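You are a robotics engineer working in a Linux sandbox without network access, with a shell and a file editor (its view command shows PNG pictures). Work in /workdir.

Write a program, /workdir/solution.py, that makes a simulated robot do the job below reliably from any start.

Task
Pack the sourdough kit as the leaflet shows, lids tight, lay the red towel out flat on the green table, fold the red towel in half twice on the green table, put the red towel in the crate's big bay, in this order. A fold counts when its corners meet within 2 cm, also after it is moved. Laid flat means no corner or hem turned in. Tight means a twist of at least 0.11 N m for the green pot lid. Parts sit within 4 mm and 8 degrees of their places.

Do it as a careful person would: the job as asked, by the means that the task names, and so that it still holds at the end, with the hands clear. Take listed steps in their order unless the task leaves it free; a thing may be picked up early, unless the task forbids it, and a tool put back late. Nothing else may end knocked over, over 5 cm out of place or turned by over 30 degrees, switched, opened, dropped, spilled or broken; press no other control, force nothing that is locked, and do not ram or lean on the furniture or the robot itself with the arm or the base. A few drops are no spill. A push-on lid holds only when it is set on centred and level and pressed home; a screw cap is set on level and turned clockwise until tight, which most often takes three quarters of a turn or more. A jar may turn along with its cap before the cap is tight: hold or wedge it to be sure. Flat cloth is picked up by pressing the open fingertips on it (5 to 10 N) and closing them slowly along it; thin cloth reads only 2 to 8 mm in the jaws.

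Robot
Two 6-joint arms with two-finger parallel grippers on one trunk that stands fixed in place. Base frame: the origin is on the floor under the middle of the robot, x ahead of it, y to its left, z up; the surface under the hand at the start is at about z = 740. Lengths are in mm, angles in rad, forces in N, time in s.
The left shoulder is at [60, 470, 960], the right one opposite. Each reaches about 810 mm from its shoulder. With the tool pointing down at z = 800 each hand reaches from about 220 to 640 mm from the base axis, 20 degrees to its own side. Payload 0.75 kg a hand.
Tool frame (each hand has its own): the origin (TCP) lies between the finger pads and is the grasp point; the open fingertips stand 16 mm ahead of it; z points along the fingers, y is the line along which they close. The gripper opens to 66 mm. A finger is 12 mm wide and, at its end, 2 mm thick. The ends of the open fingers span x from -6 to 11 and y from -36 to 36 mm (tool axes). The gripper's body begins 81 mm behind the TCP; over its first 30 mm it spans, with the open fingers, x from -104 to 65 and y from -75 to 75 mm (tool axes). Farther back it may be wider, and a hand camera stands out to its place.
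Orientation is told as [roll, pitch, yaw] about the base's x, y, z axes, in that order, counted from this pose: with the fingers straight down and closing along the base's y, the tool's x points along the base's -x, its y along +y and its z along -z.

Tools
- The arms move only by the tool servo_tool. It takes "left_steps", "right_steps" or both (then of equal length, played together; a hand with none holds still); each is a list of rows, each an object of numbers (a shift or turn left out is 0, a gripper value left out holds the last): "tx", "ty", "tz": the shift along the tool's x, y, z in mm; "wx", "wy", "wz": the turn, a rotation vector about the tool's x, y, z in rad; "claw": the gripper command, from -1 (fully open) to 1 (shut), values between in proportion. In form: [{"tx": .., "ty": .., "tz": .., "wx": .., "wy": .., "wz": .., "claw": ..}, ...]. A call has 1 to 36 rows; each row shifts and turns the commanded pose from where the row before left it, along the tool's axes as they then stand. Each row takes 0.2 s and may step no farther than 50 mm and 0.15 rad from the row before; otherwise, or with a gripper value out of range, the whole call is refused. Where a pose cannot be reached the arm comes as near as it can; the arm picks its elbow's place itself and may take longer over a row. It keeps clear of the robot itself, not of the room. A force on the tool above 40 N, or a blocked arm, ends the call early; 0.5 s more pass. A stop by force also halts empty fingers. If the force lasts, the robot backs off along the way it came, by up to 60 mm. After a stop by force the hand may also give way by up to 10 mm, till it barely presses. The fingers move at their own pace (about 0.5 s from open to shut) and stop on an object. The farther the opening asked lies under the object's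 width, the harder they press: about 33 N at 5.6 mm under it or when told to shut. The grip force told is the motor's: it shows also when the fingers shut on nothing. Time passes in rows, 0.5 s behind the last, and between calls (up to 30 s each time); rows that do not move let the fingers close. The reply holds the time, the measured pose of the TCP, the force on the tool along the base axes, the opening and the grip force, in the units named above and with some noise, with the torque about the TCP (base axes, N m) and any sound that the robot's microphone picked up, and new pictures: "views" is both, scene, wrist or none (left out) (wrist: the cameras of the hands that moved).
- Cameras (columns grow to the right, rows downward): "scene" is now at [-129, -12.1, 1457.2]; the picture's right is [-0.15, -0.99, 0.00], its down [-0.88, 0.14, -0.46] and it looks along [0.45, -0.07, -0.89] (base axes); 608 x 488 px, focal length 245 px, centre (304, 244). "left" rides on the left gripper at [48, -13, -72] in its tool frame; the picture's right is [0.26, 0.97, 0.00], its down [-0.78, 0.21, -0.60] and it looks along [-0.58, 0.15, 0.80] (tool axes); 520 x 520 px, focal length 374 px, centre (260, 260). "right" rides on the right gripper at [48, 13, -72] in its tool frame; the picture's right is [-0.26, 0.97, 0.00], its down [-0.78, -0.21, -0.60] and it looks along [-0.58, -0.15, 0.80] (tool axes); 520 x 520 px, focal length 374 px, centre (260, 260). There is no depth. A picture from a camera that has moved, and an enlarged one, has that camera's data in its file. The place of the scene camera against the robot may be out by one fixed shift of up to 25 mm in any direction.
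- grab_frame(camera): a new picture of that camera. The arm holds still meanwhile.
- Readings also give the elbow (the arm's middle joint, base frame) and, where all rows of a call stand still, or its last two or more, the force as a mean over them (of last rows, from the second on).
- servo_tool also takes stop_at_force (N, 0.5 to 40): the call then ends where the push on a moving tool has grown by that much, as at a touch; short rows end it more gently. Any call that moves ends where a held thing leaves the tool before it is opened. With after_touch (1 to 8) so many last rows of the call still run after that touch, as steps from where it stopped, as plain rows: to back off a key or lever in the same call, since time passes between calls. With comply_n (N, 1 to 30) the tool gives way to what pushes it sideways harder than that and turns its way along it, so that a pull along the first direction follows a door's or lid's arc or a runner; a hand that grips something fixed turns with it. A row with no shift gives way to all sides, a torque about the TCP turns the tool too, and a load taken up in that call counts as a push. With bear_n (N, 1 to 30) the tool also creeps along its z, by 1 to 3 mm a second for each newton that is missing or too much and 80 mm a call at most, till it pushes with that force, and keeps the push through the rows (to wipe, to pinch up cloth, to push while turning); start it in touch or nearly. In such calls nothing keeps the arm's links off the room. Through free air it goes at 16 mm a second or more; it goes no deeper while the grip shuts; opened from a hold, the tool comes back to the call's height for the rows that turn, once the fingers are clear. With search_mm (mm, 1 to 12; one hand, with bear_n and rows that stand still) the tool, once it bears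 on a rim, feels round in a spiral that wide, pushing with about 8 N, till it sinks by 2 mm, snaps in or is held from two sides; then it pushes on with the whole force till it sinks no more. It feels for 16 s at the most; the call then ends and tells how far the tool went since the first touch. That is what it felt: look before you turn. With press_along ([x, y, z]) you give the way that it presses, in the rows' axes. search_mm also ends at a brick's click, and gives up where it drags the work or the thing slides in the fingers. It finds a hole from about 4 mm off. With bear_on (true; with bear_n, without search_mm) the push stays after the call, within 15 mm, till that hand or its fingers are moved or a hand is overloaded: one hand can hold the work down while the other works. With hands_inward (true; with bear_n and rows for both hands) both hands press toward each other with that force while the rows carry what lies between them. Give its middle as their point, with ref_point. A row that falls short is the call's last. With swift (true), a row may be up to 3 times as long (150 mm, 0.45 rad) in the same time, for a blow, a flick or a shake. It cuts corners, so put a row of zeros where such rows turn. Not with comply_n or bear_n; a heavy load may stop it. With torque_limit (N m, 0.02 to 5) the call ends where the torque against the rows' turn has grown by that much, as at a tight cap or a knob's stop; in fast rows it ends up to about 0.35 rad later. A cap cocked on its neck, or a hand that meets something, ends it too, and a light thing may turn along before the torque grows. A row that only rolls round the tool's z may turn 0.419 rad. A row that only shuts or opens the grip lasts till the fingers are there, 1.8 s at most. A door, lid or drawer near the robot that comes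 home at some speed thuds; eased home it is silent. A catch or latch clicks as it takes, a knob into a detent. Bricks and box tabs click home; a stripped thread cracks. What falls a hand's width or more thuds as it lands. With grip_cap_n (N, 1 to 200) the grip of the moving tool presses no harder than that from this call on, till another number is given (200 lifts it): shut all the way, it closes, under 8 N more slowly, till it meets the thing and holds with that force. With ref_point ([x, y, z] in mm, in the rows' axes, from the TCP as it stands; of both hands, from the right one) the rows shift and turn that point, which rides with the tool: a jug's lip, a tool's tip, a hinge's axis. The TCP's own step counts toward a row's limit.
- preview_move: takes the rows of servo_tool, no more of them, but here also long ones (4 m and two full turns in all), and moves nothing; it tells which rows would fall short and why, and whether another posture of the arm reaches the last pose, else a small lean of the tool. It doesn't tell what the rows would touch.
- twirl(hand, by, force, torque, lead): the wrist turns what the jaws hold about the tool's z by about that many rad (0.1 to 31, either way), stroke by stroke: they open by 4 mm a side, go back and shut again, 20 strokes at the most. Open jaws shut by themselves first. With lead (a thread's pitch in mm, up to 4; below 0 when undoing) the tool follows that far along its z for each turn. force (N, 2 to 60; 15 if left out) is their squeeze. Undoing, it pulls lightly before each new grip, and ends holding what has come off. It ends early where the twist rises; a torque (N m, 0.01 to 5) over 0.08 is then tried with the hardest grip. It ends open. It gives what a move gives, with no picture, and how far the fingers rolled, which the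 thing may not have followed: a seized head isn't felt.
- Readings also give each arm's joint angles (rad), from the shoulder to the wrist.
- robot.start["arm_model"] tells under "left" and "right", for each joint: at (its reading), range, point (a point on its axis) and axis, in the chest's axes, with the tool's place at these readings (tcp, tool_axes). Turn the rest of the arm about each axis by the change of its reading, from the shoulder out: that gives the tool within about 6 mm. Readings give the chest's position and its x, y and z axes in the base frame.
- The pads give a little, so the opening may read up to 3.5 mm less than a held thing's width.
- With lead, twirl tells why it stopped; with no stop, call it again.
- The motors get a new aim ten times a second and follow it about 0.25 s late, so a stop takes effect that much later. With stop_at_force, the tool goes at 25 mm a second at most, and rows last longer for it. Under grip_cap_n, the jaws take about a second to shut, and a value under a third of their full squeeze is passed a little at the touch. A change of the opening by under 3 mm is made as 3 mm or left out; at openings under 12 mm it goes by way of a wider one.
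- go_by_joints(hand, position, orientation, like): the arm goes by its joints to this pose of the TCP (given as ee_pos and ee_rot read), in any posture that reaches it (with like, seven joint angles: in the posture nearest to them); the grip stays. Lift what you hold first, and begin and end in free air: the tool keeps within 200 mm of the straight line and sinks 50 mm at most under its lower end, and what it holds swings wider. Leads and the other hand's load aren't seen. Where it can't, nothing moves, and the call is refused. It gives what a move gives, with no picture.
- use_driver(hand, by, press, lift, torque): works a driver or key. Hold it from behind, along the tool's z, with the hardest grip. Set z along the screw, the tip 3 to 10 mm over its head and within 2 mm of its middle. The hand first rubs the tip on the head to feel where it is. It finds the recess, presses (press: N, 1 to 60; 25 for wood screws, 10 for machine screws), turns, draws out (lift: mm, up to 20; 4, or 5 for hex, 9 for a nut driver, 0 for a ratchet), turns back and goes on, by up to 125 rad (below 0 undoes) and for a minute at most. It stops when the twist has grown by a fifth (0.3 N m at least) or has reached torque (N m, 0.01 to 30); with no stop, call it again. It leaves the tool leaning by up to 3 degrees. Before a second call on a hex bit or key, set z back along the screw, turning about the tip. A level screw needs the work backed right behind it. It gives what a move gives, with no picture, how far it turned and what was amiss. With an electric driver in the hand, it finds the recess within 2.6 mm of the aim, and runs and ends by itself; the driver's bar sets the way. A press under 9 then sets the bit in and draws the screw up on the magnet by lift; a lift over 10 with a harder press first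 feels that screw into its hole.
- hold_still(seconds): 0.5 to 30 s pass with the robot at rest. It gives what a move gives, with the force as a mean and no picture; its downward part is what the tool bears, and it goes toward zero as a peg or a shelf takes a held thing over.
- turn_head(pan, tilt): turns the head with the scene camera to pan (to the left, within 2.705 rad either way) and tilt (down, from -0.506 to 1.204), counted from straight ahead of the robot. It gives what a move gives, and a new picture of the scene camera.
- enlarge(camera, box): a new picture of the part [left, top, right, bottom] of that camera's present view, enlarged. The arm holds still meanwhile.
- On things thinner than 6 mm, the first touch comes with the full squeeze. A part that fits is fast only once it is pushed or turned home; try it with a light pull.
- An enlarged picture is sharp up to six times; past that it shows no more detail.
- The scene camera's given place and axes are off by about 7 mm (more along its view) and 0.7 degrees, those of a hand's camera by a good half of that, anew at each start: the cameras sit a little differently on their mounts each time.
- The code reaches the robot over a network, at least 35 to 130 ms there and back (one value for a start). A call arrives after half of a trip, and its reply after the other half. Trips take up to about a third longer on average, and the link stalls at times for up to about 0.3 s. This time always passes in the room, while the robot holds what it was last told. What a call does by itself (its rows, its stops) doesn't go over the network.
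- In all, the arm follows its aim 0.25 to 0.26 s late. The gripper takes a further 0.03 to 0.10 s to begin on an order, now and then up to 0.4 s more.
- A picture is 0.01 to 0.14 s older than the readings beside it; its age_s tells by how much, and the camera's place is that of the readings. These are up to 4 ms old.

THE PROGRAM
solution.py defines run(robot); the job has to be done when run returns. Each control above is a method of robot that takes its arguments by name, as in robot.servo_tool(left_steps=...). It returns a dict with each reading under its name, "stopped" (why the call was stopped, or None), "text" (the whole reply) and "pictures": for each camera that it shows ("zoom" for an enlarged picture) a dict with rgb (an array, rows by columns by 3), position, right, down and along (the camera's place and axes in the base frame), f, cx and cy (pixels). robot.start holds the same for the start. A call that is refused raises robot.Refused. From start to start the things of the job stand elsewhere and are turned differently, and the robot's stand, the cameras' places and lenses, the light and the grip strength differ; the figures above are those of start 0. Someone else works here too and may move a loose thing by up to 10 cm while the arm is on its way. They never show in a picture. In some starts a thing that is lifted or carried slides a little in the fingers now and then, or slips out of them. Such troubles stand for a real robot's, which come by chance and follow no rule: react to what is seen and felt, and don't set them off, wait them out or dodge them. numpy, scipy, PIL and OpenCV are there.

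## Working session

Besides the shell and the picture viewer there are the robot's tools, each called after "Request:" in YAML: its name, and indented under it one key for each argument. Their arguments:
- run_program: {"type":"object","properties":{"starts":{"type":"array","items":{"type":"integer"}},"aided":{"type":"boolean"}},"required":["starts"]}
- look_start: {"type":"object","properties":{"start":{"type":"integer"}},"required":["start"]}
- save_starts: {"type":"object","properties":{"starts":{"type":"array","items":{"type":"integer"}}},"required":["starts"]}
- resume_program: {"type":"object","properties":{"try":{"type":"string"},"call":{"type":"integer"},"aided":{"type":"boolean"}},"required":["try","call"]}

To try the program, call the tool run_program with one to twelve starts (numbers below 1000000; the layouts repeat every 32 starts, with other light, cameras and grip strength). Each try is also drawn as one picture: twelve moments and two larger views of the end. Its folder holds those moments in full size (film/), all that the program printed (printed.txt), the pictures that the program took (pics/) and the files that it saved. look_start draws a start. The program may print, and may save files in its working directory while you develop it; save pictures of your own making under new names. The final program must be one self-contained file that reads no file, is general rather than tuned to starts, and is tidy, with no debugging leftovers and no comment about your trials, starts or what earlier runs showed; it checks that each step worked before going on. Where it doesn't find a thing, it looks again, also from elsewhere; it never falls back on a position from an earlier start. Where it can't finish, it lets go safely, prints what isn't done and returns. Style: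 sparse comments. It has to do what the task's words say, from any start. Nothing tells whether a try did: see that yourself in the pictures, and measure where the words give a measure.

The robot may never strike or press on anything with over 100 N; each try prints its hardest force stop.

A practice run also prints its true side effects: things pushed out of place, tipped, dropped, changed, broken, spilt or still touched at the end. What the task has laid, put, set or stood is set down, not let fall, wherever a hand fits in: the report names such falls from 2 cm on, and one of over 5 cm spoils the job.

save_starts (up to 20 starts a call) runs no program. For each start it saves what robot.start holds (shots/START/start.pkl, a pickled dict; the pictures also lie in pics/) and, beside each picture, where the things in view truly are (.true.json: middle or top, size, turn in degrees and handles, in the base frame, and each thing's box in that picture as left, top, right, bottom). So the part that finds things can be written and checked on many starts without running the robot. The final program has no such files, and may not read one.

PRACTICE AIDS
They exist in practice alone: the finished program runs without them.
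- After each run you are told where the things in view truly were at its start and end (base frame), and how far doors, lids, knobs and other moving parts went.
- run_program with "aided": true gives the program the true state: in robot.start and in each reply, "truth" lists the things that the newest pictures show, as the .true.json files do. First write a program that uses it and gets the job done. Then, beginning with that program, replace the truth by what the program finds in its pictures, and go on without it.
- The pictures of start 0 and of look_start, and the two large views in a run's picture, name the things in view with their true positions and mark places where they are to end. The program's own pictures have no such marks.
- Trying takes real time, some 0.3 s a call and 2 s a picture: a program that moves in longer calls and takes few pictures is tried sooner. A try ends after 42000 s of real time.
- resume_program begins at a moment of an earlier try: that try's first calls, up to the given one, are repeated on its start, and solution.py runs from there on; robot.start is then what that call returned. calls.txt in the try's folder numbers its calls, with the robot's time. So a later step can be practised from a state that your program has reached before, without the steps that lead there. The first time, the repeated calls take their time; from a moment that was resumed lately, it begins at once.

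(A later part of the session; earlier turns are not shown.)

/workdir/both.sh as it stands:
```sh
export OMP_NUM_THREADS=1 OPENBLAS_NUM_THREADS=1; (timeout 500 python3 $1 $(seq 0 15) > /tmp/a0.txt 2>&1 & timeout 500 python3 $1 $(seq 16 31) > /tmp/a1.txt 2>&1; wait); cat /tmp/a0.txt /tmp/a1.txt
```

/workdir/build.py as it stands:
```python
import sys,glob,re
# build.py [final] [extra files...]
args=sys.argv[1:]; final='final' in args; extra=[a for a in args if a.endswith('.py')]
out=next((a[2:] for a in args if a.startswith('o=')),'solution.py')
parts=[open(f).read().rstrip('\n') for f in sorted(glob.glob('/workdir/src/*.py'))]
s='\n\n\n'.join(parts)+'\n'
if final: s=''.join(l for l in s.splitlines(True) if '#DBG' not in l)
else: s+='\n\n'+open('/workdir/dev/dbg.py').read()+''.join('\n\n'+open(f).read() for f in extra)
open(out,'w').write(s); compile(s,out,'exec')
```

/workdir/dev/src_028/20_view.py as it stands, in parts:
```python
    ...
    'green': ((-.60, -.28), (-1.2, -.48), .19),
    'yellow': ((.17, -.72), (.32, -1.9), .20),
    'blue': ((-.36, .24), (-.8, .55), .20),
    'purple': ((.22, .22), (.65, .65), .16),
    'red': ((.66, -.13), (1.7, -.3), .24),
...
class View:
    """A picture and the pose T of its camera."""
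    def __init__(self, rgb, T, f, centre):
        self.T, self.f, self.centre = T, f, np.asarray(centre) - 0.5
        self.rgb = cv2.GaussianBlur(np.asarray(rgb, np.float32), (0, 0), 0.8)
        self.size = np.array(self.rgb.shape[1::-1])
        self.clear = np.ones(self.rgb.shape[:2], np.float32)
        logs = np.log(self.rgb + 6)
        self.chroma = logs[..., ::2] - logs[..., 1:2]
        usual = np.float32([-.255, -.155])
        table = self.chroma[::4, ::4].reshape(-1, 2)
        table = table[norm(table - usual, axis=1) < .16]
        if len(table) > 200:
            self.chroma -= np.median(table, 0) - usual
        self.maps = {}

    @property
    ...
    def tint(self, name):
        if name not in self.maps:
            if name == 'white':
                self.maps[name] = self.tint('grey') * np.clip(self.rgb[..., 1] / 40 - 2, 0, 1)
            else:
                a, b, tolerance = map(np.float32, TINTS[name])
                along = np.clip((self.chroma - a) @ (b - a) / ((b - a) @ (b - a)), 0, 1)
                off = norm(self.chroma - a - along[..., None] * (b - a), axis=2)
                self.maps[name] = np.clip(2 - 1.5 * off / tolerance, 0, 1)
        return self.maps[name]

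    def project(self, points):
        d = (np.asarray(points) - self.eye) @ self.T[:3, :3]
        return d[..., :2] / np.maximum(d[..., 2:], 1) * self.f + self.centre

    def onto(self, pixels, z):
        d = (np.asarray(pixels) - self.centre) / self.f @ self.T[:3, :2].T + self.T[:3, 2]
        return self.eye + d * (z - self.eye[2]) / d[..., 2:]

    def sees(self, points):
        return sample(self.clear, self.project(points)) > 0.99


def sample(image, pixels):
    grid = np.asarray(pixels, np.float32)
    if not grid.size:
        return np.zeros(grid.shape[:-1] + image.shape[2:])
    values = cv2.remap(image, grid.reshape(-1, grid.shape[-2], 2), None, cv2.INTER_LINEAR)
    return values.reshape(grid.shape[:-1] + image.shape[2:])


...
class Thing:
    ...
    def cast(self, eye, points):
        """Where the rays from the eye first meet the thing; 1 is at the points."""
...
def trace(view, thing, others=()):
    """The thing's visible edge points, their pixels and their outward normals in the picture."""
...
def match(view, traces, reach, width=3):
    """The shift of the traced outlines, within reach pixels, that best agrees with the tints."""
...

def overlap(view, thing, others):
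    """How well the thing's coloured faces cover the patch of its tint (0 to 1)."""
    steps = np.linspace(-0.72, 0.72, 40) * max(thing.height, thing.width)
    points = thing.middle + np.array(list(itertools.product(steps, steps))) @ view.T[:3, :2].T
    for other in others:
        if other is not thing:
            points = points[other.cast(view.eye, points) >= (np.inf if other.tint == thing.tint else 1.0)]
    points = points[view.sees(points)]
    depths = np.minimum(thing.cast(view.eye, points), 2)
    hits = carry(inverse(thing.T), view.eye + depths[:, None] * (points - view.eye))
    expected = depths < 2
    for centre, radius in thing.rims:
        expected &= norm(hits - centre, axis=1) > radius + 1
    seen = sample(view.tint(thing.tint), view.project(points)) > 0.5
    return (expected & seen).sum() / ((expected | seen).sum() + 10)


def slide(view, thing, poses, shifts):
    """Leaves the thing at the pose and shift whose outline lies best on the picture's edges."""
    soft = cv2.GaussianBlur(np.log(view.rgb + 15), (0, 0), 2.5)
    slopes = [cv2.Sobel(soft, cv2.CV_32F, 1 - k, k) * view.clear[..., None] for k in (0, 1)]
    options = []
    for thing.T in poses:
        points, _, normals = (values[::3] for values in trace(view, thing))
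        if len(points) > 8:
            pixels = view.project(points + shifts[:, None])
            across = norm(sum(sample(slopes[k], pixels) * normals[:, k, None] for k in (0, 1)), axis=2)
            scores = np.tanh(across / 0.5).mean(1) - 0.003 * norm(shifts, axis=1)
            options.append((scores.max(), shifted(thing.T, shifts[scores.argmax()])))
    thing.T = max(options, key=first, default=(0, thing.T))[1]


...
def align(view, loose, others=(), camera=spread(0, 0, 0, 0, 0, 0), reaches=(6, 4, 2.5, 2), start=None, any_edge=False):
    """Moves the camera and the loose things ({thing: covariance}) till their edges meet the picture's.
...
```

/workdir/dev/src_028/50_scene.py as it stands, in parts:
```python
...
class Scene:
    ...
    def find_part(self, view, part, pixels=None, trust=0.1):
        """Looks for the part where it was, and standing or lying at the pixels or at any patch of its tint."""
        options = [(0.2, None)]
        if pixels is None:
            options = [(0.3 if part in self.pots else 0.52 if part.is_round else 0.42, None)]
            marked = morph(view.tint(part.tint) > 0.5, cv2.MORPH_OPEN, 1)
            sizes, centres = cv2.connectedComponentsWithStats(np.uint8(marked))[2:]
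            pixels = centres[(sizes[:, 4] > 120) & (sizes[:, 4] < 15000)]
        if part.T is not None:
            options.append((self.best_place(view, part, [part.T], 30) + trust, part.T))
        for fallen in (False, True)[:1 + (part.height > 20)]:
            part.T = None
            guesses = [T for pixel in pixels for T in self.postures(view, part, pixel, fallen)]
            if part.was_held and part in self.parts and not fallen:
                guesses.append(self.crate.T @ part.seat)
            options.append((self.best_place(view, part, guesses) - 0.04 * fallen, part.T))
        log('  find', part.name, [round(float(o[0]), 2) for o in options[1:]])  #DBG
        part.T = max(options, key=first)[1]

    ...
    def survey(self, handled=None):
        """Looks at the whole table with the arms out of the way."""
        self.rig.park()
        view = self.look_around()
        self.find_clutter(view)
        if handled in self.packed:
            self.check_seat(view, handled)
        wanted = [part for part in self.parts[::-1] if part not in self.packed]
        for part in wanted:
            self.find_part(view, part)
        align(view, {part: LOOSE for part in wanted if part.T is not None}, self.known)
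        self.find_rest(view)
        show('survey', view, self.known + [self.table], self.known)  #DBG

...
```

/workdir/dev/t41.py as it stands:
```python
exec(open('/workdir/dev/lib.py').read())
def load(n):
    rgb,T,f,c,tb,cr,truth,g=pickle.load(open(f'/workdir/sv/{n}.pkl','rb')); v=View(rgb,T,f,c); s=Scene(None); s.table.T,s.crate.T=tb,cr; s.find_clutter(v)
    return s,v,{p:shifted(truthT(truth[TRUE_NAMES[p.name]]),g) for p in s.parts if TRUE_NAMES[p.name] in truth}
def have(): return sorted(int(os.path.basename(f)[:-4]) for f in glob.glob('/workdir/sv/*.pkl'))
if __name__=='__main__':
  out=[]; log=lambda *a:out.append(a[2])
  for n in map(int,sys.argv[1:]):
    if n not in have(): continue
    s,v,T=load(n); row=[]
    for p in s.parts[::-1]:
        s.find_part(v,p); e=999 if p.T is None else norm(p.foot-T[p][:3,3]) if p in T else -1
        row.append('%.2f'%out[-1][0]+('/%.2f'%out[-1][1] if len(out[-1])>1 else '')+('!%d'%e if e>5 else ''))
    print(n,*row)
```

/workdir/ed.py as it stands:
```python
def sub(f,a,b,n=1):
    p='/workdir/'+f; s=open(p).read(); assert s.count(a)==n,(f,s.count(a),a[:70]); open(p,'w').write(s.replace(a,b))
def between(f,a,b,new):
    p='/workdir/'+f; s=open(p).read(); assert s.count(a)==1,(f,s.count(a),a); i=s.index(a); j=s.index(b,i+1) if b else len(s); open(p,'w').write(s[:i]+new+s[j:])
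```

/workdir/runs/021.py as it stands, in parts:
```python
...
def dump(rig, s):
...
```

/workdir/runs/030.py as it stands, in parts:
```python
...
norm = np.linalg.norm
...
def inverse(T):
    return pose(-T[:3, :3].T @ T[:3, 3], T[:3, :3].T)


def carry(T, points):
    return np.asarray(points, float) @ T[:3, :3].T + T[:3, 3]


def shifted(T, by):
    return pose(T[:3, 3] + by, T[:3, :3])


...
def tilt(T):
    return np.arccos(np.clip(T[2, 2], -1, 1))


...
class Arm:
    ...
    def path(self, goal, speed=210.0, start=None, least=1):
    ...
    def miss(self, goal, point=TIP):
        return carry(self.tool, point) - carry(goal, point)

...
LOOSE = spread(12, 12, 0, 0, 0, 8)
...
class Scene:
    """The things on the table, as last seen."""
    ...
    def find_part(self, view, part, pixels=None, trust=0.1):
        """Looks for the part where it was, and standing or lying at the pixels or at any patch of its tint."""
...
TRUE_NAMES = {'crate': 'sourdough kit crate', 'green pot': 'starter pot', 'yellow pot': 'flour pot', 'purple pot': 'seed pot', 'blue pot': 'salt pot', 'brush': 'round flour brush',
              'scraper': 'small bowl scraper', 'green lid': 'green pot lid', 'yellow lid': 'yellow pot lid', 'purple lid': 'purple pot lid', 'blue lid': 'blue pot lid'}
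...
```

```bash
cd /workdir && cat dev/lib.py dev/t42.py dev/t44.py; python3 build.py; cd dev; time bash ../both.sh t41.py
```

```text
import os,sys,glob,json,pickle,time
sys.path.insert(0,'/workdir')
from mont import mont
for f in sorted(glob.glob('/workdir/src/*.py'))+['/workdir/dev/dbg.py']: exec(compile(open(f).read(),f,'exec'))
np.set_printoptions(precision=2,suppress=True,linewidth=200)
def pic(f):
    j=json.load(open(f[:-4]+'.json')); j['rgb']=cv2.imread(f)[:,:,::-1].copy(); return j
def vw(f):
    j=pic(f); return View(j['rgb'],camera_pose(j),j['f'],(j['cx'],j['cy']))
def tw(g): return g*[1,1,1,1/DEG,1/DEG,1/DEG]
def reading(r,h): return pose(r[h+'_ee_pos'],Rotation.from_euler('xyz',r[h+'_ee_rot']).as_matrix()@np.diag([-1.,1,-1]))
def truthT(t):
    if 'top' in t: return standing(t['top'])
    return standing(t['centre'],t['yaw']*DEG,t['foot_top_z'][0])
DBG['offline']=True
def stream(f):
    f=open(f if f.endswith('.pkl') else f'/workdir/runs/{f}/log.pkl','rb')
    while True:
        try: yield pickle.load(f)
        except Exception: return
__name__='x'; exec(open('/workdir/dev/t41.py').read())
R=[]
for n in map(int,sys.argv[1:]):
    s,v,T=load(n); row=[]
    for p in s.parts: p.T=T[p]
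    for p in s.pots+[s.lids[0],s.lids[1],s.scraper]:
        f=align(v,{p:LOOSE},s.known,reaches=(3,2,2))[0][p]; m=match(v,[(p.tint,trace(v,p,s.known))],0)[0]; o=overlap(v,p,s.known)
        u=tuple(map(float,v.project(p.middle))); a=cv2.getRectSubPix(np.uint8(np.clip(v.rgb[...,::-1]*1.3,0,255)),(112,112),u); b=cv2.getRectSubPix(np.uint8(v.tint(p.tint)*255),(112,112),u); b=cv2.cvtColor(b,8)
        for q in trace(v,p,s.known)[1]: cv2.circle(b,tuple(map(int,q-u+56)),1,(0,0,255),-1)
        cv2.putText(a,'%.2f %.2f %.2f'%(m,f,o),(0,10),0,.4,(255,255,255)); row+=[a,b]
    R.append(np.hstack(row))
cv2.imwrite('/workdir/v/a.png',np.vstack(R))
exec(open('/workdir/dev/lib.py').read())
S=pickle.load(open('/workdir/sv/chroma.pk','rb')); k=420; W,H=int(2.5*k),int(2.6*k); I=np.zeros((H,W,3),np.float32)
px=lambda c:np.int32((np.asarray(c)[...,:2]*(1,-1)+(1.5,.9))*k)
col=dict(green=(0,1,0),yellow=(0,1,1),purple=(1,0,1),blue=(1,.4,0),brush=(.2,.4,1),crate=(0,0,1),table=(.6,.8,.6),scraper=(1,1,1))
for name,a in S.items():
    u=px(a); u=u[((u>=0)&(u<(W,H))).all(1)]; h=np.zeros((H,W),np.float32); np.add.at(h,(u[:,1],u[:,0]),1); h=cv2.GaussianBlur(h,(0,0),1.5)*30000/len(a)
    I+=np.clip(np.log1p(h*12)/3.5,0,1)[...,None]*np.float32(col['crate' if 'rest' in name else name.split()[0]])
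I=np.uint8(np.clip(I,0,1)*255); v=View(np.zeros((H,W,3)),pose(),1,(0,0)); g=np.stack(np.meshgrid(np.arange(W),np.arange(H)),-1); v.chroma=np.float32((g/k-(1.5,.9))*(1,-1))
for t in TINTS: cv2.drawContours(I,cv2.findContours(np.uint8(v.tint(t)>.5),0,1)[0],-1,(255,255,0),1)
for x in np.arange(-1.5,1.1,.25): cv2.putText(I,'%.2f'%x,(px([x,0])[0],12),0,.35,(255,255,255)); cv2.putText(I,'%.2f'%x,(0,px([0,x])[1]),0,.35,(255,255,255)); I[::6,np.clip(px([x,0])[0],0,W-1)]=120; I[np.clip(px([0,x])[1],0,H-1),::6]=120
cv2.imwrite('/workdir/v/a.png',I)
0 1.05 1.10 1.08 0.89 0.60/0.27 0.61/0.43 0.55/0.29 0.70/0.36 1.11/0.98 0.59/0.32
1 1.11 1.06 1.12 0.75 0.63/0.32 0.49/0.18 0.66/0.33 0.70/0.42 1.06/0.78 0.41/0.22!999
2 1.07 1.09 1.13 0.90 0.42/0.29 0.59/0.51 0.61/0.21 0.85/0.44 1.13/0.92 0.45/0.25
3 1.09 1.10 1.05 1.11 0.49/0.21 0.61/0.44 0.48/0.14 0.63/0.26 1.12/0.95 0.63/0.37
4 1.04 1.12 1.11 1.10 0.70/0.42 0.54/0.30 0.64/0.32 0.62/0.10 1.14/1.07 0.68/0.25
5 1.08 1.14 1.11 1.05 0.56/0.05 0.74/0.35 0.67/0.46 0.75/0.34 1.14/1.08 0.58/0.35
8 1.06 0.84 1.13 1.09 0.49/0.20 0.55/0.34 0.51/0.18 0.52/0.26 1.16/1.10 0.57/0.33
10 1.10 1.12 1.11 1.12 0.55/0.41 0.42/0.29 0.77/0.50 0.50/0.28 1.13/1.02 0.56/0.32!8
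11 1.06 1.11 1.12 1.10 0.71/0.52 0.72/0.56 0.79/0.52 0.62/0.38 1.12/1.02 0.61/0.28
13 1.09 1.00 1.13 0.66!301 0.46/0.21 0.28/0.11!999 0.27/-0.06!999 0.28/-0.36!999 0.99/0.81 0.42/0.21!999
14 1.09 1.11 1.11 1.12 0.52/0.19 0.55/0.43 0.54/0.38 0.50/0.23 1.14/0.97 0.59/0.26
15 1.07 1.10 1.12 1.11 0.76/0.29 0.57/0.40 0.61/0.09 0.51/-0.04 1.14/1.01 0.55/0.29
19 1.09 1.11 1.13 1.11 0.73/0.45 0.54/0.36 0.52/0.32 0.50/0.22 1.10/1.03 0.59/0.22!344
20 1.08 1.08 0.56 1.03 0.13/-0.02!999 0.29/0.01!999 0.37/0.10 0.67/0.17 1.05/0.92 0.46/0.25
22 1.10 1.10 0.93 0.89 0.75/0.57 0.62/0.43 0.59/0.36 0.66/0.41 1.10/0.80 0.51/0.28
24 1.00 1.07 1.11 1.11 0.75/0.55 0.48/0.40 0.57/0.22 0.63/0.43 1.13/0.76 0.63/0.24
25 1.11 1.10 1.11 1.12 0.68/0.40 0.44/0.31 0.58/0.35 0.53/0.30 1.10/1.05 0.59/0.25
31 1.09 1.13 1.08 1.09 0.71/0.47 0.61/0.35 0.66/0.31 0.54/0.29 1.14/1.07 0.55/0.31
real	0m30.744s
user	0m45.427s
sys	0m0.504s
```

```bash
cd /workdir/dev && python3 t42.py 0 1 13 20 19 10 && cp ../v/a.png ../v/b.png && python3 t44.py
```

```text
(no output)
```

View /workdir/v/b.png

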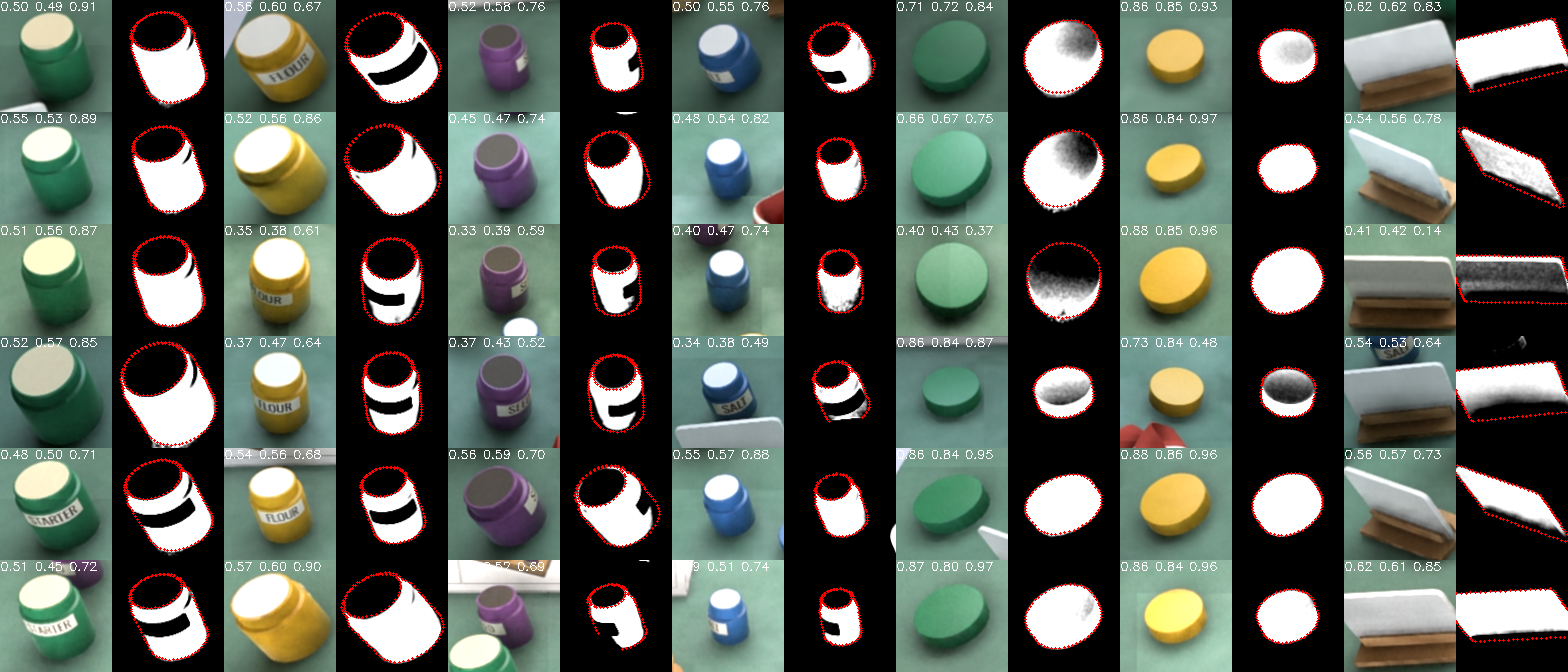

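View /workdir/v/a.png

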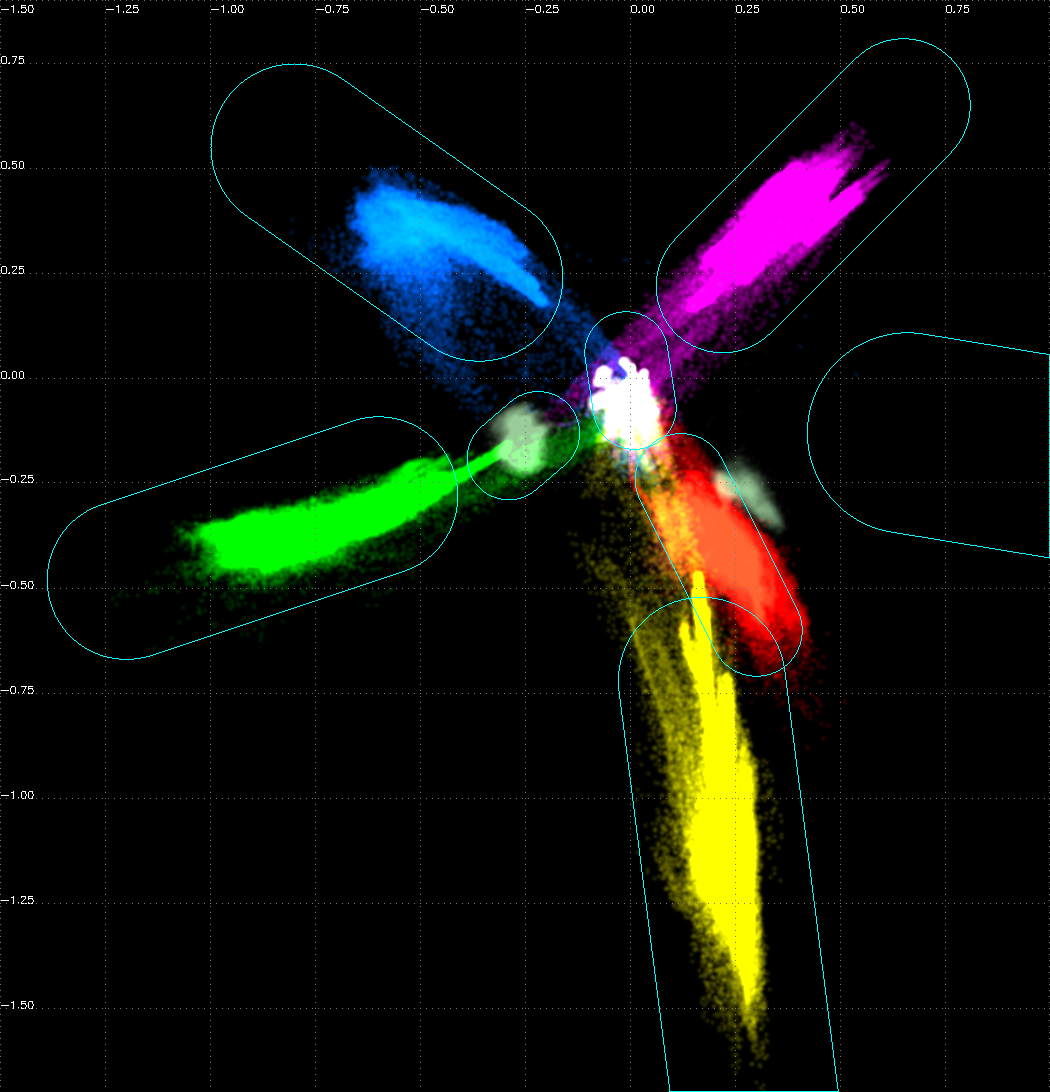

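```bash
cd /workdir && cp -r src dev/src_030b && python3 - <<'E'
from ed import *
sub('src/20_view.py',"""    'yellow': ((.17, -.72), (.32, -1.9), .20),
    'blue': ((-.36, .24), (-.8, .55), .20),
    'purple': ((.22, .22), (.65, .65), .16),""","""    'yellow': ((.08, -.72), (.32, -1.9), .20),
    'blue': ((-.41, .21), (-.7, .5), .22),
    'purple': ((.19, .19), (.65, .65), .16),""")
sub('src/20_view.py',"""        table = self.chroma[::4, ::4].reshape(-1, 2)
        table = table[norm(table - usual, axis=1) < .16]
        if len(table) > 200:
            self.chroma -= np.median(table, 0) - usual
        self.maps = {}
""","""        table = norm(self.chroma[::4, ::4] - usual, axis=2) < .16
        self.maps, self.light = {}, 150.0
        if table.sum() > 200:
            self.chroma -= np.median(self.chroma[::4, ::4][table], 0) - usual
            self.light = np.median(self.rgb[::4, ::4, 1][table])
""")
sub('src/20_view.py',"np.clip(self.rgb[..., 1] / 40 - 2, 0, 1)","np.clip(5 * self.rgb[..., 1] / self.light - 2.2, 0, 1)")
E
cat > dev/t46.py <<'E'
# all survey questions; features of every fit
__name__='x'; exec(open('/workdir/dev/t41.py').read())
def cases(which):
    for n in which:
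        if n in have():
            s,v,T=load(n); yield 'i%d'%n,s,v,{p.name:carry(T[p],p.height/2*Z) for p in T},[(p,None,.1,None) for p in s.parts[::-1]]
        f=f'/workdir/sv/q_028_{n}.pk'
        if os.path.exists(f):
            for Q in pickle.load(open(f,'rb')):
                v=View(cv2.imdecode(Q['png'],1),Q['T'],Q['f'],Q['c']); v.clear=np.float32(cv2.imdecode(Q['clear'],0)); s=Scene(None); s.towel=np.float32(Q['towel'])
                by={t.name:t for t in [s.table,s.crate,s.rest]+s.parts}
                for k,(T,h) in Q['q'][0]['things'].items(): by[k].T,by[k].was_held=T,h
                s.packed=[by[k] for k in Q['q'][0]['packed']]
                tr={p.name:np.array(Q['truth'][TRUE_NAMES.get(p.name,p.name)]['centre'])+Q['gauge'] for p in s.parts+[s.rest] if TRUE_NAMES.get(p.name,p.name) in Q['truth']}
                yield '%d@%d'%(n,Q['n']),s,v,tr,[(by[q['part']],q['pixels'],q['trust'],q) for q in Q['q']]
E
cat > dev/t47.py <<'E'
exec(open('/workdir/dev/t46.py').read())
def cover(view, thing, others):
    steps = np.linspace(-0.72, 0.72, 40) * max(thing.height, 2*thing.radius)
    points = thing.middle + np.array(list(itertools.product(steps, steps))) @ view.T[:3, :2].T
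    for other in others:
        if other is not thing:
            points = points[other.cast(view.eye, points) >= (np.inf if other.tint == thing.tint else 1.0)]
    points = points[view.sees(points)]
    depths = np.minimum(thing.cast(view.eye, points), 2)
    hits = carry(inverse(thing.T), view.eye + depths[:, None] * (points - view.eye))
    inside = expected = depths < 2
    for centre, radius in thing.rims:
        expected = expected & (norm(hits - centre, axis=1) > radius + 1)
    seen = sample(view.tint(thing.tint), view.project(points)) > 0.5
    tab = sample(view.tint('table'), view.project(points)) > 0.5
    both=(expected & seen).sum()
    return both/(seen.sum()+10), both/(expected.sum()+10), (inside&tab).sum()/(inside.sum()+10)
R=[]
def bp(self, view, thing, guesses, reach=24):
    options = []; others = self.known
    for thing.T in guesses:
        score, shift = match(view, [(thing.tint, trace(view, thing, others))], reach)
        middle = thing.middle
        options.append((score, shifted(thing.T, view.onto(view.project(middle) + shift, middle[2]) - middle)))
    fits = []
    for score, thing.T in sorted(options, key=lambda option: -option[0])[:4]:
        found = align(view, {thing: LOOSE}, others)[0][thing]
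        anyf = align(view, {thing: LOOSE}, others, reaches=(2,2), any_edge=True)[0][thing]
        e=norm(thing.middle-TR[thing.name]) if thing.name in TR else -1
        c=cover(view,thing,others); R.append((TAG,thing.name,view.f>600,e,tilt(thing.T),score,found,anyf,*c))
        fits.append((1.0 if 0<=e<6 else 0.1, thing.T))
    score, thing.T = max(fits, key=first, default=(0, None))
    return score
Scene.best_place=bp; log=lambda *a:0
for TAG,s,v,TR,qs in cases(list(map(int,sys.argv[1:]))):
    for p,pix,trust,q in qs: s.find_part(v,p,pix,trust)
pickle.dump(R,open('/tmp/R%s.pk'%sys.argv[1],'wb')); print(len(R))
E
cd dev; export OMP_NUM_THREADS=1; time (python3 t47.py 0 1 2 3 4 5 8 10 > /tmp/a0.txt 2>&1 & python3 t47.py 11 13 14 15 19 20 22 24 25 31 >/tmp/a1.txt 2>&1; wait); cat /tmp/a0.txt /tmp/a1.txt
```

```text
Traceback (most recent call last):
  File "/workdir/dev/t47.py", line 35, in <module>
    for TAG,s,v,TR,qs in cases(list(map(int,sys.argv[1:]))):
                         ~~~~~^^^^^^^^^^^^^^^^^^^^^^^^^^^^^
  File "<string>", line 14, in cases
TypeError: unsupported operand type(s) for +: 'float' and 'NoneType'
Traceback (most recent call last):
  File "/workdir/dev/t47.py", line 35, in <module>
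    for TAG,s,v,TR,qs in cases(list(map(int,sys.argv[1:]))):
                         ~~~~~^^^^^^^^^^^^^^^^^^^^^^^^^^^^^
  File "<string>", line 14, in cases
TypeError: unsupported operand type(s) for +: 'float' and 'NoneType'
real	0m3.933s
user	0m6.919s
sys	0m0.399s
```

```bash
cd /workdir/dev && python3 - <<'E'
s=open('t46.py').read()
s=s.replace("            for Q in pickle.load(open(f,'rb')):\n","            for Q in pickle.load(open(f,'rb'))[1:]:\n")
open('t46.py','w').write(s)
E
export OMP_NUM_THREADS=1; time (python3 t47.py 0 1 2 3 4 5 8 10 > /tmp/a0.txt 2>&1 & python3 t47.py 11 13 14 15 19 20 22 24 25 31 >/tmp/a1.txt 2>&1; wait); cat /tmp/a0.txt /tmp/a1.txt
```

```text
1880
3373
real	2m48.501s
user	4m20.356s
sys	0m1.576s
```

```bash
cd /workdir/dev && cat > t48.py <<'E'
import pickle,numpy as np,collections,sys
np.set_printoptions(precision=2,suppress=True,linewidth=200)
R=pickle.load(open('/tmp/R0.pk','rb'))+pickle.load(open('/tmp/R11.pk','rb'))
kind=lambda n:n.split()[-1]
def score(r):
    m,f,a,cont,cov,tab=r[5:]
    return eval(sys.argv[1])
for scene in (True,False):
  for k in ('lid','pot','brush','scraper','rest'):
    G=collections.defaultdict(list)
    for r in R:
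        if kind(r[1])==k and r[2]==scene: G[r[:2]].append(r)
    T=[];F=[];miss=[];mar=[]
    for key,rs in G.items():
        t=[r for r in rs if 0<=r[3]<7]; f=[r for r in rs if r[3]>20]
        if t: T.append(max(t,key=score))
        else: miss.append(key[0]+key[1][0]+'%d'%min(r[3] for r in rs))
        if f: F.append(max(f,key=score))
    T.sort(key=score); F.sort(key=lambda r:-score(r))
    print('==',scene,k,len(G),'median %.2f'%np.median([score(r) for r in T] or [0]),'miss',' '.join(miss[:14]))
    for r in T[:3]: print('  T %.2f'%score(r),r[0],r[1],np.array(r[3:]))
    for r in F[:3]: print('  F %.2f'%score(r),r[0],r[1],np.array(r[3:]))
E
python3 t48.py "a*cont*min(cov/.4,1)"
```

```text
== True lid 365 median 0.80 miss 13@184g17 13@208g17 13@244g17 13@256g17 13@268g17
  T 0.01 0@616 green lid [2.05 0.   0.25 0.22 0.84 0.17 0.02 0.76]
  T 0.39 31@440 green lid [6.11 0.   0.42 0.45 0.45 0.86 0.55 0.26]
  T 0.45 13@172 green lid [1.46 0.   0.43 0.34 0.55 0.82 0.83 0.1 ]
  F 0.61 i20 yellow lid [239.07   0.     0.45   0.53   0.71   0.85   0.62   0.  ]
  F 0.59 i25 purple lid [376.59   0.     0.53   0.48   0.73   0.81   0.72   0.03]
  F 0.57 i10 yellow lid [282.5    0.     0.62   0.62   0.65   0.88   0.93   0.  ]
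== True pot 266 median 0.76 miss 13@172g479 13@184g17 13@196g479 13@208g17 13@220g479 13@232g479 13@244g17 13@256g17 13@268g17
  T 0.55 11@408 purple pot [1.48 0.   0.56 0.62 0.79 0.7  0.81 0.  ]
  T 0.59 0@454 purple pot [3.19 0.   0.51 0.46 0.76 0.78 0.72 0.  ]
  T 0.59 11@466 blue pot [1.3  0.   0.31 0.3  0.71 0.83 0.59 0.  ]
  F 0.66 0@510 blue pot [25.53  0.    0.23  0.24  0.74  0.89  0.55  0.  ]
  F 0.64 0@306 yellow pot [24.1   0.    0.29  0.3   0.7   0.91  0.59  0.  ]
  F 0.55 31@251 yellow pot [24.71  0.    0.31  0.29  0.61  0.9   0.64  0.  ]
== True brush 44 median 0.84 miss 11@168b17 20@135b45 20@165b45 20@195b45 20@225b47 20@255b47 20@273b47
  T 0.14 5@199 brush [1.86 0.   0.67 0.68 0.68 0.2  0.8  0.  ]
  T 0.18 0@169 brush [2.37 0.   0.71 0.68 0.71 0.25 0.9  0.  ]
  T 0.18 13@142 brush [2.82 0.   0.61 0.59 0.64 0.28 0.9  0.  ]
  F 0.44 i24 brush [495.68   1.57   0.58   0.62   0.62   0.71   0.65   0.  ]
  F 0.42 i8 brush [238.69   1.57   0.67   0.59   0.62   0.68   0.61   0.02]
  F 0.40 i2 brush [319.27   1.57   0.66   0.57   0.57   0.71   0.59   0.03]
== True scraper 31 median 0.70 miss 5@63s16 5@131s12 i15s8 31@72s12
  T 0.41 i1 scraper [2.62 0.   0.45 0.43 0.45 0.89 0.85 0.04]
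  T 0.43 i19 scraper [2.99 0.   0.44 0.4  0.48 0.91 0.72 0.1 ]
  T 0.53 i8 scraper [3.78 0.   0.36 0.52 0.63 0.85 0.85 0.04]
  F 0.59 i5 scraper [38.62  1.57  0.4   0.38  0.66  0.9   0.64  0.  ]
  F 0.57 20@92 scraper [29.49  0.    0.48  0.65  0.77  0.75  0.54  0.  ]
  F 0.57 13@94 scraper [25.83  0.    0.4   0.37  0.6   0.95  0.57  0.  ]
== True rest 74 median 0.84 miss 
  T 0.71 13@208 scraper rest [0.28 0.   0.91 0.74 0.74 0.96 0.78 0.  ]
  T 0.72 13@172 scraper rest [0.28 0.   0.91 0.75 0.75 0.96 0.77 0.  ]
  T 0.72 13@196 scraper rest [0.27 0.   0.91 0.75 0.75 0.96 0.78 0.  ]
  F 0.45 5@600 scraper rest [402.53   0.     0.51   0.52   0.64   0.71   0.64   0.  ]
  F 0.45 5@131 scraper rest [396.98   0.     0.53   0.49   0.63   0.72   0.64   0.  ]
  F 0.45 5@634 scraper rest [402.55   0.     0.52   0.52   0.64   0.7    0.64   0.  ]
== False lid 49 median 0.89 miss 31@442g67 31@445g8 31@448g8 31@451g21 31@454g46 31@614g58 31@617g37 31@620g78 31@623g54 31@626g51
  T 0.25 31@460 green lid [6.48 0.   0.45 0.31 0.31 0.8  0.88 0.  ]
  T 0.37 31@457 green lid [6.74 0.   0.49 0.45 0.45 0.82 0.88 0.01]
  T 0.69 31@629 green lid [1.27 0.   0.46 0.54 0.71 0.96 0.73 0.03]
  F 0.31 31@448 green lid [126.54   0.     0.47   0.42   0.54   0.58   0.77   0.1 ]
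  F 0.29 31@445 green lid [50.35  0.    0.58  0.36  0.36  0.8   0.78  0.04]
  F 0.00 0@533 green lid [220.63   0.     0.     0.     0.     0.     0.     0.  ]
== False pot 46 median 0.72 miss 0@211g228 11@171g76 13@163g19 13@175g15 13@187g15 13@199g15 13@211g16 13@223g16 13@235g16 13@247g15 13@259g19 13@271g18
  T 0.54 0@329 purple pot [1.48 0.   0.69 0.67 0.78 0.68 0.7  0.  ]
  T 0.56 5@202 green pot [1.98 0.   0.53 0.55 0.62 0.91 0.89 0.04]
  T 0.58 0@421 purple pot [1.57 0.   0.71 0.69 0.81 0.71 0.7  0.  ]
  F 0.35 0@214 green pot [26.31  1.57  0.34  0.31  0.39  0.91  0.49  0.03]
  F 0.24 13@163 green pot [23.29  1.57  0.22  0.21  0.29  0.83  0.5   0.04]
  F 0.18 13@211 green pot [20.98  1.57  0.18  0.16  0.29  0.71  0.36  0.05]
== False brush 50 median 0.75 miss 5@154b43 20@137b550 20@140b36 20@143b76 20@146b35 20@149b563 20@152b27 20@155b48 20@158b27 20@167b583 20@170b35 20@173b76 20@176b35 20@179b591
  T 0.59 31@95 brush [1.65 0.   0.85 0.64 0.64 0.92 0.97 0.  ]
  T 0.70 20@117 brush [1.67 0.   0.82 0.72 0.74 0.95 0.96 0.  ]
  T 0.71 0@94 brush [1.49 0.   0.84 0.75 0.75 0.95 0.98 0.  ]
  F 0.44 20@236 brush [344.66   1.57   0.38   0.47   0.47   0.94   0.84   0.  ]
  F 0.44 20@176 brush [344.5    1.57   0.37   0.47   0.47   0.93   0.84   0.  ]
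  F 0.43 20@266 brush [344.19   1.57   0.37   0.47   0.47   0.93   0.85   0.  ]
== False scraper 10 median 0.75 miss 5@66s11 5@69s12 5@72s12
  T 0.71 20@45 scraper [1.28 0.   0.18 0.3  0.83 0.85 0.87 0.01]
  T 0.74 13@25 scraper [1.25 0.   0.7  0.63 0.83 0.89 0.73 0.04]
  T 0.75 11@65 scraper [1.7  0.   0.37 0.89 0.89 0.84 0.88 0.02]
  F 0.15 5@72 scraper [23.2   0.    0.23  0.38  0.42  0.39  0.37  0.55]
  F 0.12 5@69 scraper [29.79  0.    0.28  0.35  0.42  0.33  0.33  0.52]
  F 0.09 13@25 scraper [46.88  1.57  0.28  0.28  0.34  0.76  0.13  0.61]
== False rest 0 median 0.00 miss 
```

```bash
cd /workdir/dev && cat > t48.py <<'E'
import pickle,numpy as np,collections,sys
np.set_printoptions(precision=2,suppress=True,linewidth=200)
R=pickle.load(open('/tmp/R0.pk','rb'))+pickle.load(open('/tmp/R11.pk','rb'))
kind=lambda n:n.split()[-1]
for ex in sys.argv[1:]:
 print('#####',ex); fn=eval('lambda m,f,a,cont,cov,tab:'+ex); score=lambda r:fn(*r[5:])-.04*(r[4]>1)
 for scene in (True,False):
  for k in ('lid','pot','brush','scraper','rest'):
    G=collections.defaultdict(list)
    for r in R:
        if kind(r[1])==k and r[2]==scene: G[r[:2]].append(r)
    T=[];F=[];lost=[]
    for key,rs in G.items():
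        t=[r for r in rs if 0<=r[3]<5]; f=[r for r in rs if r[3]>60]; w=[r for r in rs if r[3]>9]
        if t: T.append(max(t,key=score))
        if f: F.append(max(f,key=score))
        if t and w and score(max(w,key=score))>score(T[-1])-.03: lost.append('%s%s%d(%.2f)'%(key[0],key[1][0],max(w,key=score)[3],score(T[-1])-score(max(w,key=score))))
    T.sort(key=score); F.sort(key=lambda r:-score(r))
    if G: print(scene,k,'T',np.array([score(r) for r in T[:5]]),'F',np.array([score(r) for r in F[:4]]),'lost',*lost[:8])
E
python3 t48.py "a*cont*min(cov/.4,1)" "(a+cont)/2*min(cov/.2,1)" "(2*a+2*cont+cov)/5" "(2*a+2*cont+cov+m)/6"
```

```text
##### a*cont*min(cov/.4,1)
True lid T [0.01 0.45 0.47 0.47 0.47] F [0.61 0.59 0.57 0.57] lost 0@616g632(-0.06)
True pot T [0.55 0.59 0.59 0.6  0.61] F [0.11 0.11 0.11 0.11] lost 0@510b25(0.03) 5@41y9(0.03) 5@63y9(0.02) 11@180g9(-0.02)
True brush T [0.14 0.18 0.18 0.24 0.78] F [0.4  0.38 0.36 0.36] lost 0@169b624(-0.13) 5@199b609(-0.22) 13@142b523(-0.03) 31@128b703(-0.12)
True scraper T [0.41 0.43 0.53 0.58 0.59] F [0.37 0.35 0.33 0.33] lost i1s9(0.02) i8s42(0.02) 20@92s29(0.01)
True rest T [0.71 0.72 0.72 0.72 0.73] F [0.45 0.45 0.45 0.45] lost
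False lid T [0.69 0.76 0.77 0.79 0.8 ] F [0.31 0.   0.   0.  ] lost
False pot T [0.54 0.56 0.58 0.6  0.62] F [0. 0. 0. 0.] lost
False brush T [0.59 0.7  0.71 0.72 0.73] F [0.4  0.4  0.39 0.39] lost
False scraper T [0.71 0.74 0.75 0.75 0.76] F [ 0.03 -0.01 -0.02 -0.02] lost
##### (a+cont)/2*min(cov/.2,1)
True lid T [0.04 0.68 0.69 0.69 0.69] F [0.78 0.77 0.76 0.76] lost 0@616g792(-0.25)
True pot T [0.74 0.77 0.77 0.78 0.78] F [0.5  0.5  0.5  0.49] lost 0@510b25(0.01) 5@63y9(0.03) 11@180g9(0.01)
True brush T [0.44 0.46 0.48 0.5  0.86] F [0.62 0.61 0.6  0.6 ] lost 0@169b624(-0.07) 5@199b609(-0.15) 13@142b523(0.00) 31@128b703(-0.10)
True scraper T [0.67 0.69 0.74 0.77 0.77] F [0.61 0.61 0.6  0.59] lost i1s9(-0.00) i8s42(0.03) 20@92s29(0.01)
True rest T [0.85 0.86 0.86 0.86 0.86] F [0.67 0.67 0.67 0.67] lost
False lid T [0.84 0.88 0.88 0.89 0.9 ] F [0.56 0.   0.   0.  ] lost
False pot T [0.73 0.76 0.77 0.78 0.79] F [0. 0. 0. 0.] lost
False brush T [0.78 0.84 0.85 0.85 0.86] F [0.67 0.66 0.66 0.66] lost
False scraper T [0.84 0.86 0.87 0.87 0.87] F [0.28 0.22 0.2  0.08] lost
##### (2*a+2*cont+cov)/5
True lid T [0.4  0.71 0.72 0.72 0.72] F [0.8  0.78 0.77 0.77] lost 0@616g632(-0.09) 13@45g301(-0.00)
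True pot T [0.74 0.75 0.76 0.76 0.76] F [0.56 0.55 0.55 0.55] lost 0@510b25(0.02)
True brush T [0.51 0.53 0.55 0.56 0.88] F [0.62 0.61 0.6  0.6 ] lost 0@169b624(0.01) 5@199b609(-0.08) 13@142b523(0.00) 31@128b703(-0.05)
True scraper T [0.7  0.71 0.76 0.76 0.76] F [0.67 0.66 0.64 0.58] lost i1s9(0.02)
True rest T [0.84 0.84 0.84 0.84 0.84] F [0.67 0.67 0.66 0.66] lost
False lid T [0.82 0.89 0.9  0.9  0.9 ] F [0.6  0.14 0.11 0.08] lost
False pot T [0.73 0.75 0.77 0.78 0.79] F [0.08 0.   0.   0.  ] lost
False brush T [0.82 0.86 0.87 0.87 0.88] F [0.69 0.69 0.69 0.68] lost
False scraper T [0.83 0.85 0.87 0.87 0.87] F [0.27 0.21 0.2  0.18] lost
##### (2*a+2*cont+cov+m)/6
True lid T [0.38 0.66 0.67 0.67 0.67] F [0.77 0.76 0.76 0.75] lost 0@616g632(-0.05) i13g301(0.02) 13@45g301(-0.04)
True pot T [0.67 0.67 0.7  0.7  0.71] F [0.49 0.48 0.47 0.47] lost 0@510b25(0.03)
True brush T [0.54 0.54 0.56 0.59 0.87] F [0.61 0.61 0.61 0.61] lost 5@199b609(-0.06) 31@128b703(-0.05)
True scraper T [0.65 0.67 0.73 0.73 0.75] F [0.62 0.62 0.61 0.55] lost
True rest T [0.85 0.85 0.85 0.85 0.85] F [0.65 0.64 0.64 0.64] lost
False lid T [0.76 0.85 0.85 0.87 0.87] F [0.58 0.15 0.15 0.13] lost
False pot T [0.71 0.72 0.73 0.74 0.74] F [0.07 0.   0.   0.  ] lost
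False brush T [0.82 0.85 0.86 0.87 0.88] F [0.63 0.63 0.63 0.62] lost
False scraper T [0.81 0.84 0.86 0.86 0.87] F [0.25 0.17 0.17 0.15] lost
```

```bash
cd /workdir/dev && python3 t48.py "(2*a+m)/3*cont*min(cov/.3,1)" "(3*a+m)/4*cont*min(cov/.3,.8+.2*cov)" | grep -v "^False"
```

```text
##### (2*a+m)/3*cont*min(cov/.3,1)
True lid T [0.01 0.41 0.43 0.43 0.43] F [0.56 0.56 0.54 0.54] lost 0@616g632(-0.07)
True pot T [0.48 0.48 0.5  0.52 0.53] F [0.12 0.12 0.12 0.12] lost 5@41y9(0.02) 5@63y9(0.02) 5@163y9(0.03) 5@199y9(0.03)
True brush T [0.14 0.18 0.18 0.25 0.77] F [0.39 0.39 0.38 0.38] lost 0@169b624(-0.14) 5@199b609(-0.23) 13@142b523(-0.03) 31@128b703(-0.12)
True scraper T [0.4  0.42 0.52 0.52 0.56] F [0.34 0.33 0.32 0.3 ] lost
True rest T [0.77 0.77 0.77 0.77 0.78] F [0.43 0.43 0.42 0.42] lost
##### (3*a+m)/4*cont*min(cov/.3,.8+.2*cov)
True lid T [0.01 0.41 0.42 0.43 0.43] F [0.56 0.54 0.53 0.53] lost 0@616g632(-0.07)
True pot T [0.47 0.47 0.49 0.51 0.52] F [0.13 0.13 0.12 0.12] lost
True brush T [0.13 0.17 0.18 0.23 0.77] F [0.36 0.36 0.35 0.34] lost 0@169b624(-0.11) 5@199b609(-0.21) 13@142b523(-0.03) 31@128b703(-0.10)
True scraper T [0.39 0.4  0.51 0.52 0.55] F [0.33 0.32 0.31 0.3 ] lost
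True rest T [0.72 0.73 0.73 0.73 0.73] F [0.4 0.4 0.4 0.4] lost
```

```bash
cd /workdir && python3 - <<'E'
from ed import *
between('src/20_view.py','def overlap(view','def slide(view','''def overlap(view, thing, others):
    """How well the thing's coloured faces take in the patch of its tint, which glare and labels may thin out."""
    steps = np.linspace(-0.72, 0.72, 40) * max(thing.height, 2 * thing.radius)
    points = thing.middle + np.array(list(itertools.product(steps, steps))) @ view.T[:3, :2].T
    for other in others:
        if other is not thing:
            points = points[other.cast(view.eye, points) >= (np.inf if other.tint == thing.tint else 1.0)]
    points = points[view.sees(points)]
    depths = np.minimum(thing.cast(view.eye, points), 2)
    hits = carry(inverse(thing.T), view.eye + depths[:, None] * (points - view.eye))
    expected = depths < 2
    for centre, radius in thing.rims:
        expected &= norm(hits - centre, axis=1) > radius + 1
    seen = sample(view.tint(thing.tint), view.project(points)) > 0.5
    inside, filled = (expected & seen).sum() / (10 + np.array([seen.sum(), expected.sum()]))
    return inside * min(filled / 0.3, 0.8 + 0.2 * filled)


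''')
sub('src/50_scene.py','''            found = align(view, {thing: LOOSE}, others)[0][thing]
            fits.append(((score + found) / 2 + (overlap(view, thing, others) - 0.7 if thing.is_round else 0), thing.T))
''','''            found = align(view, {thing: LOOSE}, others)[0][thing]
            if thing is self.crate:
                fits.append(((score + found) / 2, thing.T))
            else:
                found = align(view, {thing: LOOSE}, others, reaches=(2, 2), any_edge=True)[0][thing]
                fits.append(((score + 3 * found) / 4 * overlap(view, thing, others), thing.T))
''')
sub('src/50_scene.py','''        options = [(0.2, None)]
        if pixels is None:
            options = [(0.3 if part in self.pots else 0.52 if part.is_round else 0.42, None)]
''','''        options = [({'wood': 0.48, 'white': 0.33}.get(part.tint, 0.24), None)]
        if pixels is None:
''')
sub('src/50_scene.py',"wanted = [part for part in self.parts[::-1] if part not in self.packed]","wanted = [part for part in self.pots + self.lids + [self.brush, self.scraper] if part not in self.packed]")
E
grep -n "def slide" src/20_view.py; cat ed.py; grep -n "green lid" runs/028_start31/out.txt | grep -v "find\|sight" | head -30 | cut -c1-200
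```

```text
334:def slide(view, thing, poses, shifts):
def sub(f,a,b,n=1):
    p='/workdir/'+f; s=open(p).read(); assert s.count(a)==n,(f,s.count(a),a[:70]); open(p,'w').write(s.replace(a,b))
def between(f,a,b,new):
    p='/workdir/'+f; s=open(p).read(); assert s.count(a)==1,(f,s.count(a),a); i=s.index(a); j=s.index(b,i+1) if b else len(s); open(p,'w').write(s[:i]+new+s[j:])
356:349 443s hop green lid [506.8 232.3 740. ] left lean 0 to [364.   8. 740.] cost 37
359:352 451s   TRUE green lid [491.0, 236.0, 747.0] tilt 0 yaw 152.0 est-true [0.  0.8 0.3] tilt 0.0 yaw 0.0 {}
363:356 454s taking green lid [-1.3 -0.1 -1.1]
364:358 457s took green lid 52.9
365:361 461s   hold green lid 0.89 [ 2.3  0.1  0.2 -1.1 -1.8  0. ]
371:366 466s put green lid [ 3.6 -3.5  0.7]
372:368 468s   TRUE green lid [352.0, 9.0, 747.0] tilt 0 yaw 128.0 est-true [0.3 0.3 1. ] tilt 1.4 yaw -29.9 {}
373:368 468s hop green lid [364.   8. 740.] right lean 0 to None cost 2
376:372 480s   TRUE green lid [352.0, 9.0, 747.0] tilt 0 yaw 128.0 est-true [-0.3 -0.8  0.3] tilt 0.0 yaw -30.0 {}
380:376 484s taking green lid [-0.6 -0.5 -1. ]
381:378 487s took green lid 52.4
382:381 493s   hold green lid 0.86 [ 0.3 -0.  -1.8 -0.6 -0.7  0. ]
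384:381 493s   TRUE green lid [571.0, -380.0, 842.0] tilt 1 yaw 70.0 est-true [ 0.3 -1.4 -0.5] tilt 1.8 yaw -87.8 {}
394:391 501s inserted green lid 0 7.0
395:391 501s   SEAT green lid [-0.   1.3  6.8] tilt 7 yaw 70.0 z [798.0, 822.0] crate [456.0, -521.0] 167.0 F [-8.1, -1.1, 8.8]
396:393 503s   hold green lid 0.84 [ 0.7 -0.1 -0.2  1.   6.6  0. ]
398:393 503s   TRUE green lid [567.0, -381.0, 836.0] tilt 8 yaw 71.0 est-true [ 0.9 -0.8  0.3] tilt 6.9 yaw -88.4 {}
403:398 508s inserted green lid 1 18.4
404:398 508s   SEAT green lid [ 0.1  0.4 18.8] tilt 1 yaw 71.0 z [813.0, 830.0] crate [456.0, -521.0] 167.0 F [3.6, 1.0, -0.4]
405:400 510s   hold green lid 0.89 [-0.  -0.  -0.2 -0.2  0.6  0. ]
407:400 510s   TRUE green lid [568.0, -381.0, 837.0] tilt 1 yaw 71.0 est-true [ 0.4 -1.1  0.7] tilt 0.5 yaw -87.7 {}
415:408 517s inserted green lid 2 10.9
416:408 517s   SEAT green lid [ 0.9 -0.6 10.8] tilt 4 yaw 71.0 z [804.0, 824.0] crate [456.0, -521.0] 167.0 F [-5.1, -0.9, 9.6]
417:410 519s   hold green lid 0.91 [ 0.4  0.  -0.2  0.4  4.7  0. ]
419:410 519s   TRUE green lid [570.0, -385.0, 837.0] tilt 4 yaw 71.0 est-true [ 0.8 -1.5 -0.1] tilt 4.4 yaw -88.8 {}
423:414 523s inserted green lid 3 19.8
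424:414 523s   SEAT green lid [-0.1  3.3 19.8] tilt 1 yaw 72.0 z [815.0, 831.0] crate [456.0, -521.0] 167.0 F [6.0, 0.0, 0.3]
425:416 524s   hold green lid 0.90 [ 0.   0.  -0.   0.1 -0.  -0. ]
427:416 524s   TRUE green lid [567.0, -380.0, 835.0] tilt 1 yaw 72.0 est-true [ 1.4 -0.8  0.2] tilt 0.4 yaw -88.3 {}
436:425 532s inserted green lid 4 9.0
```

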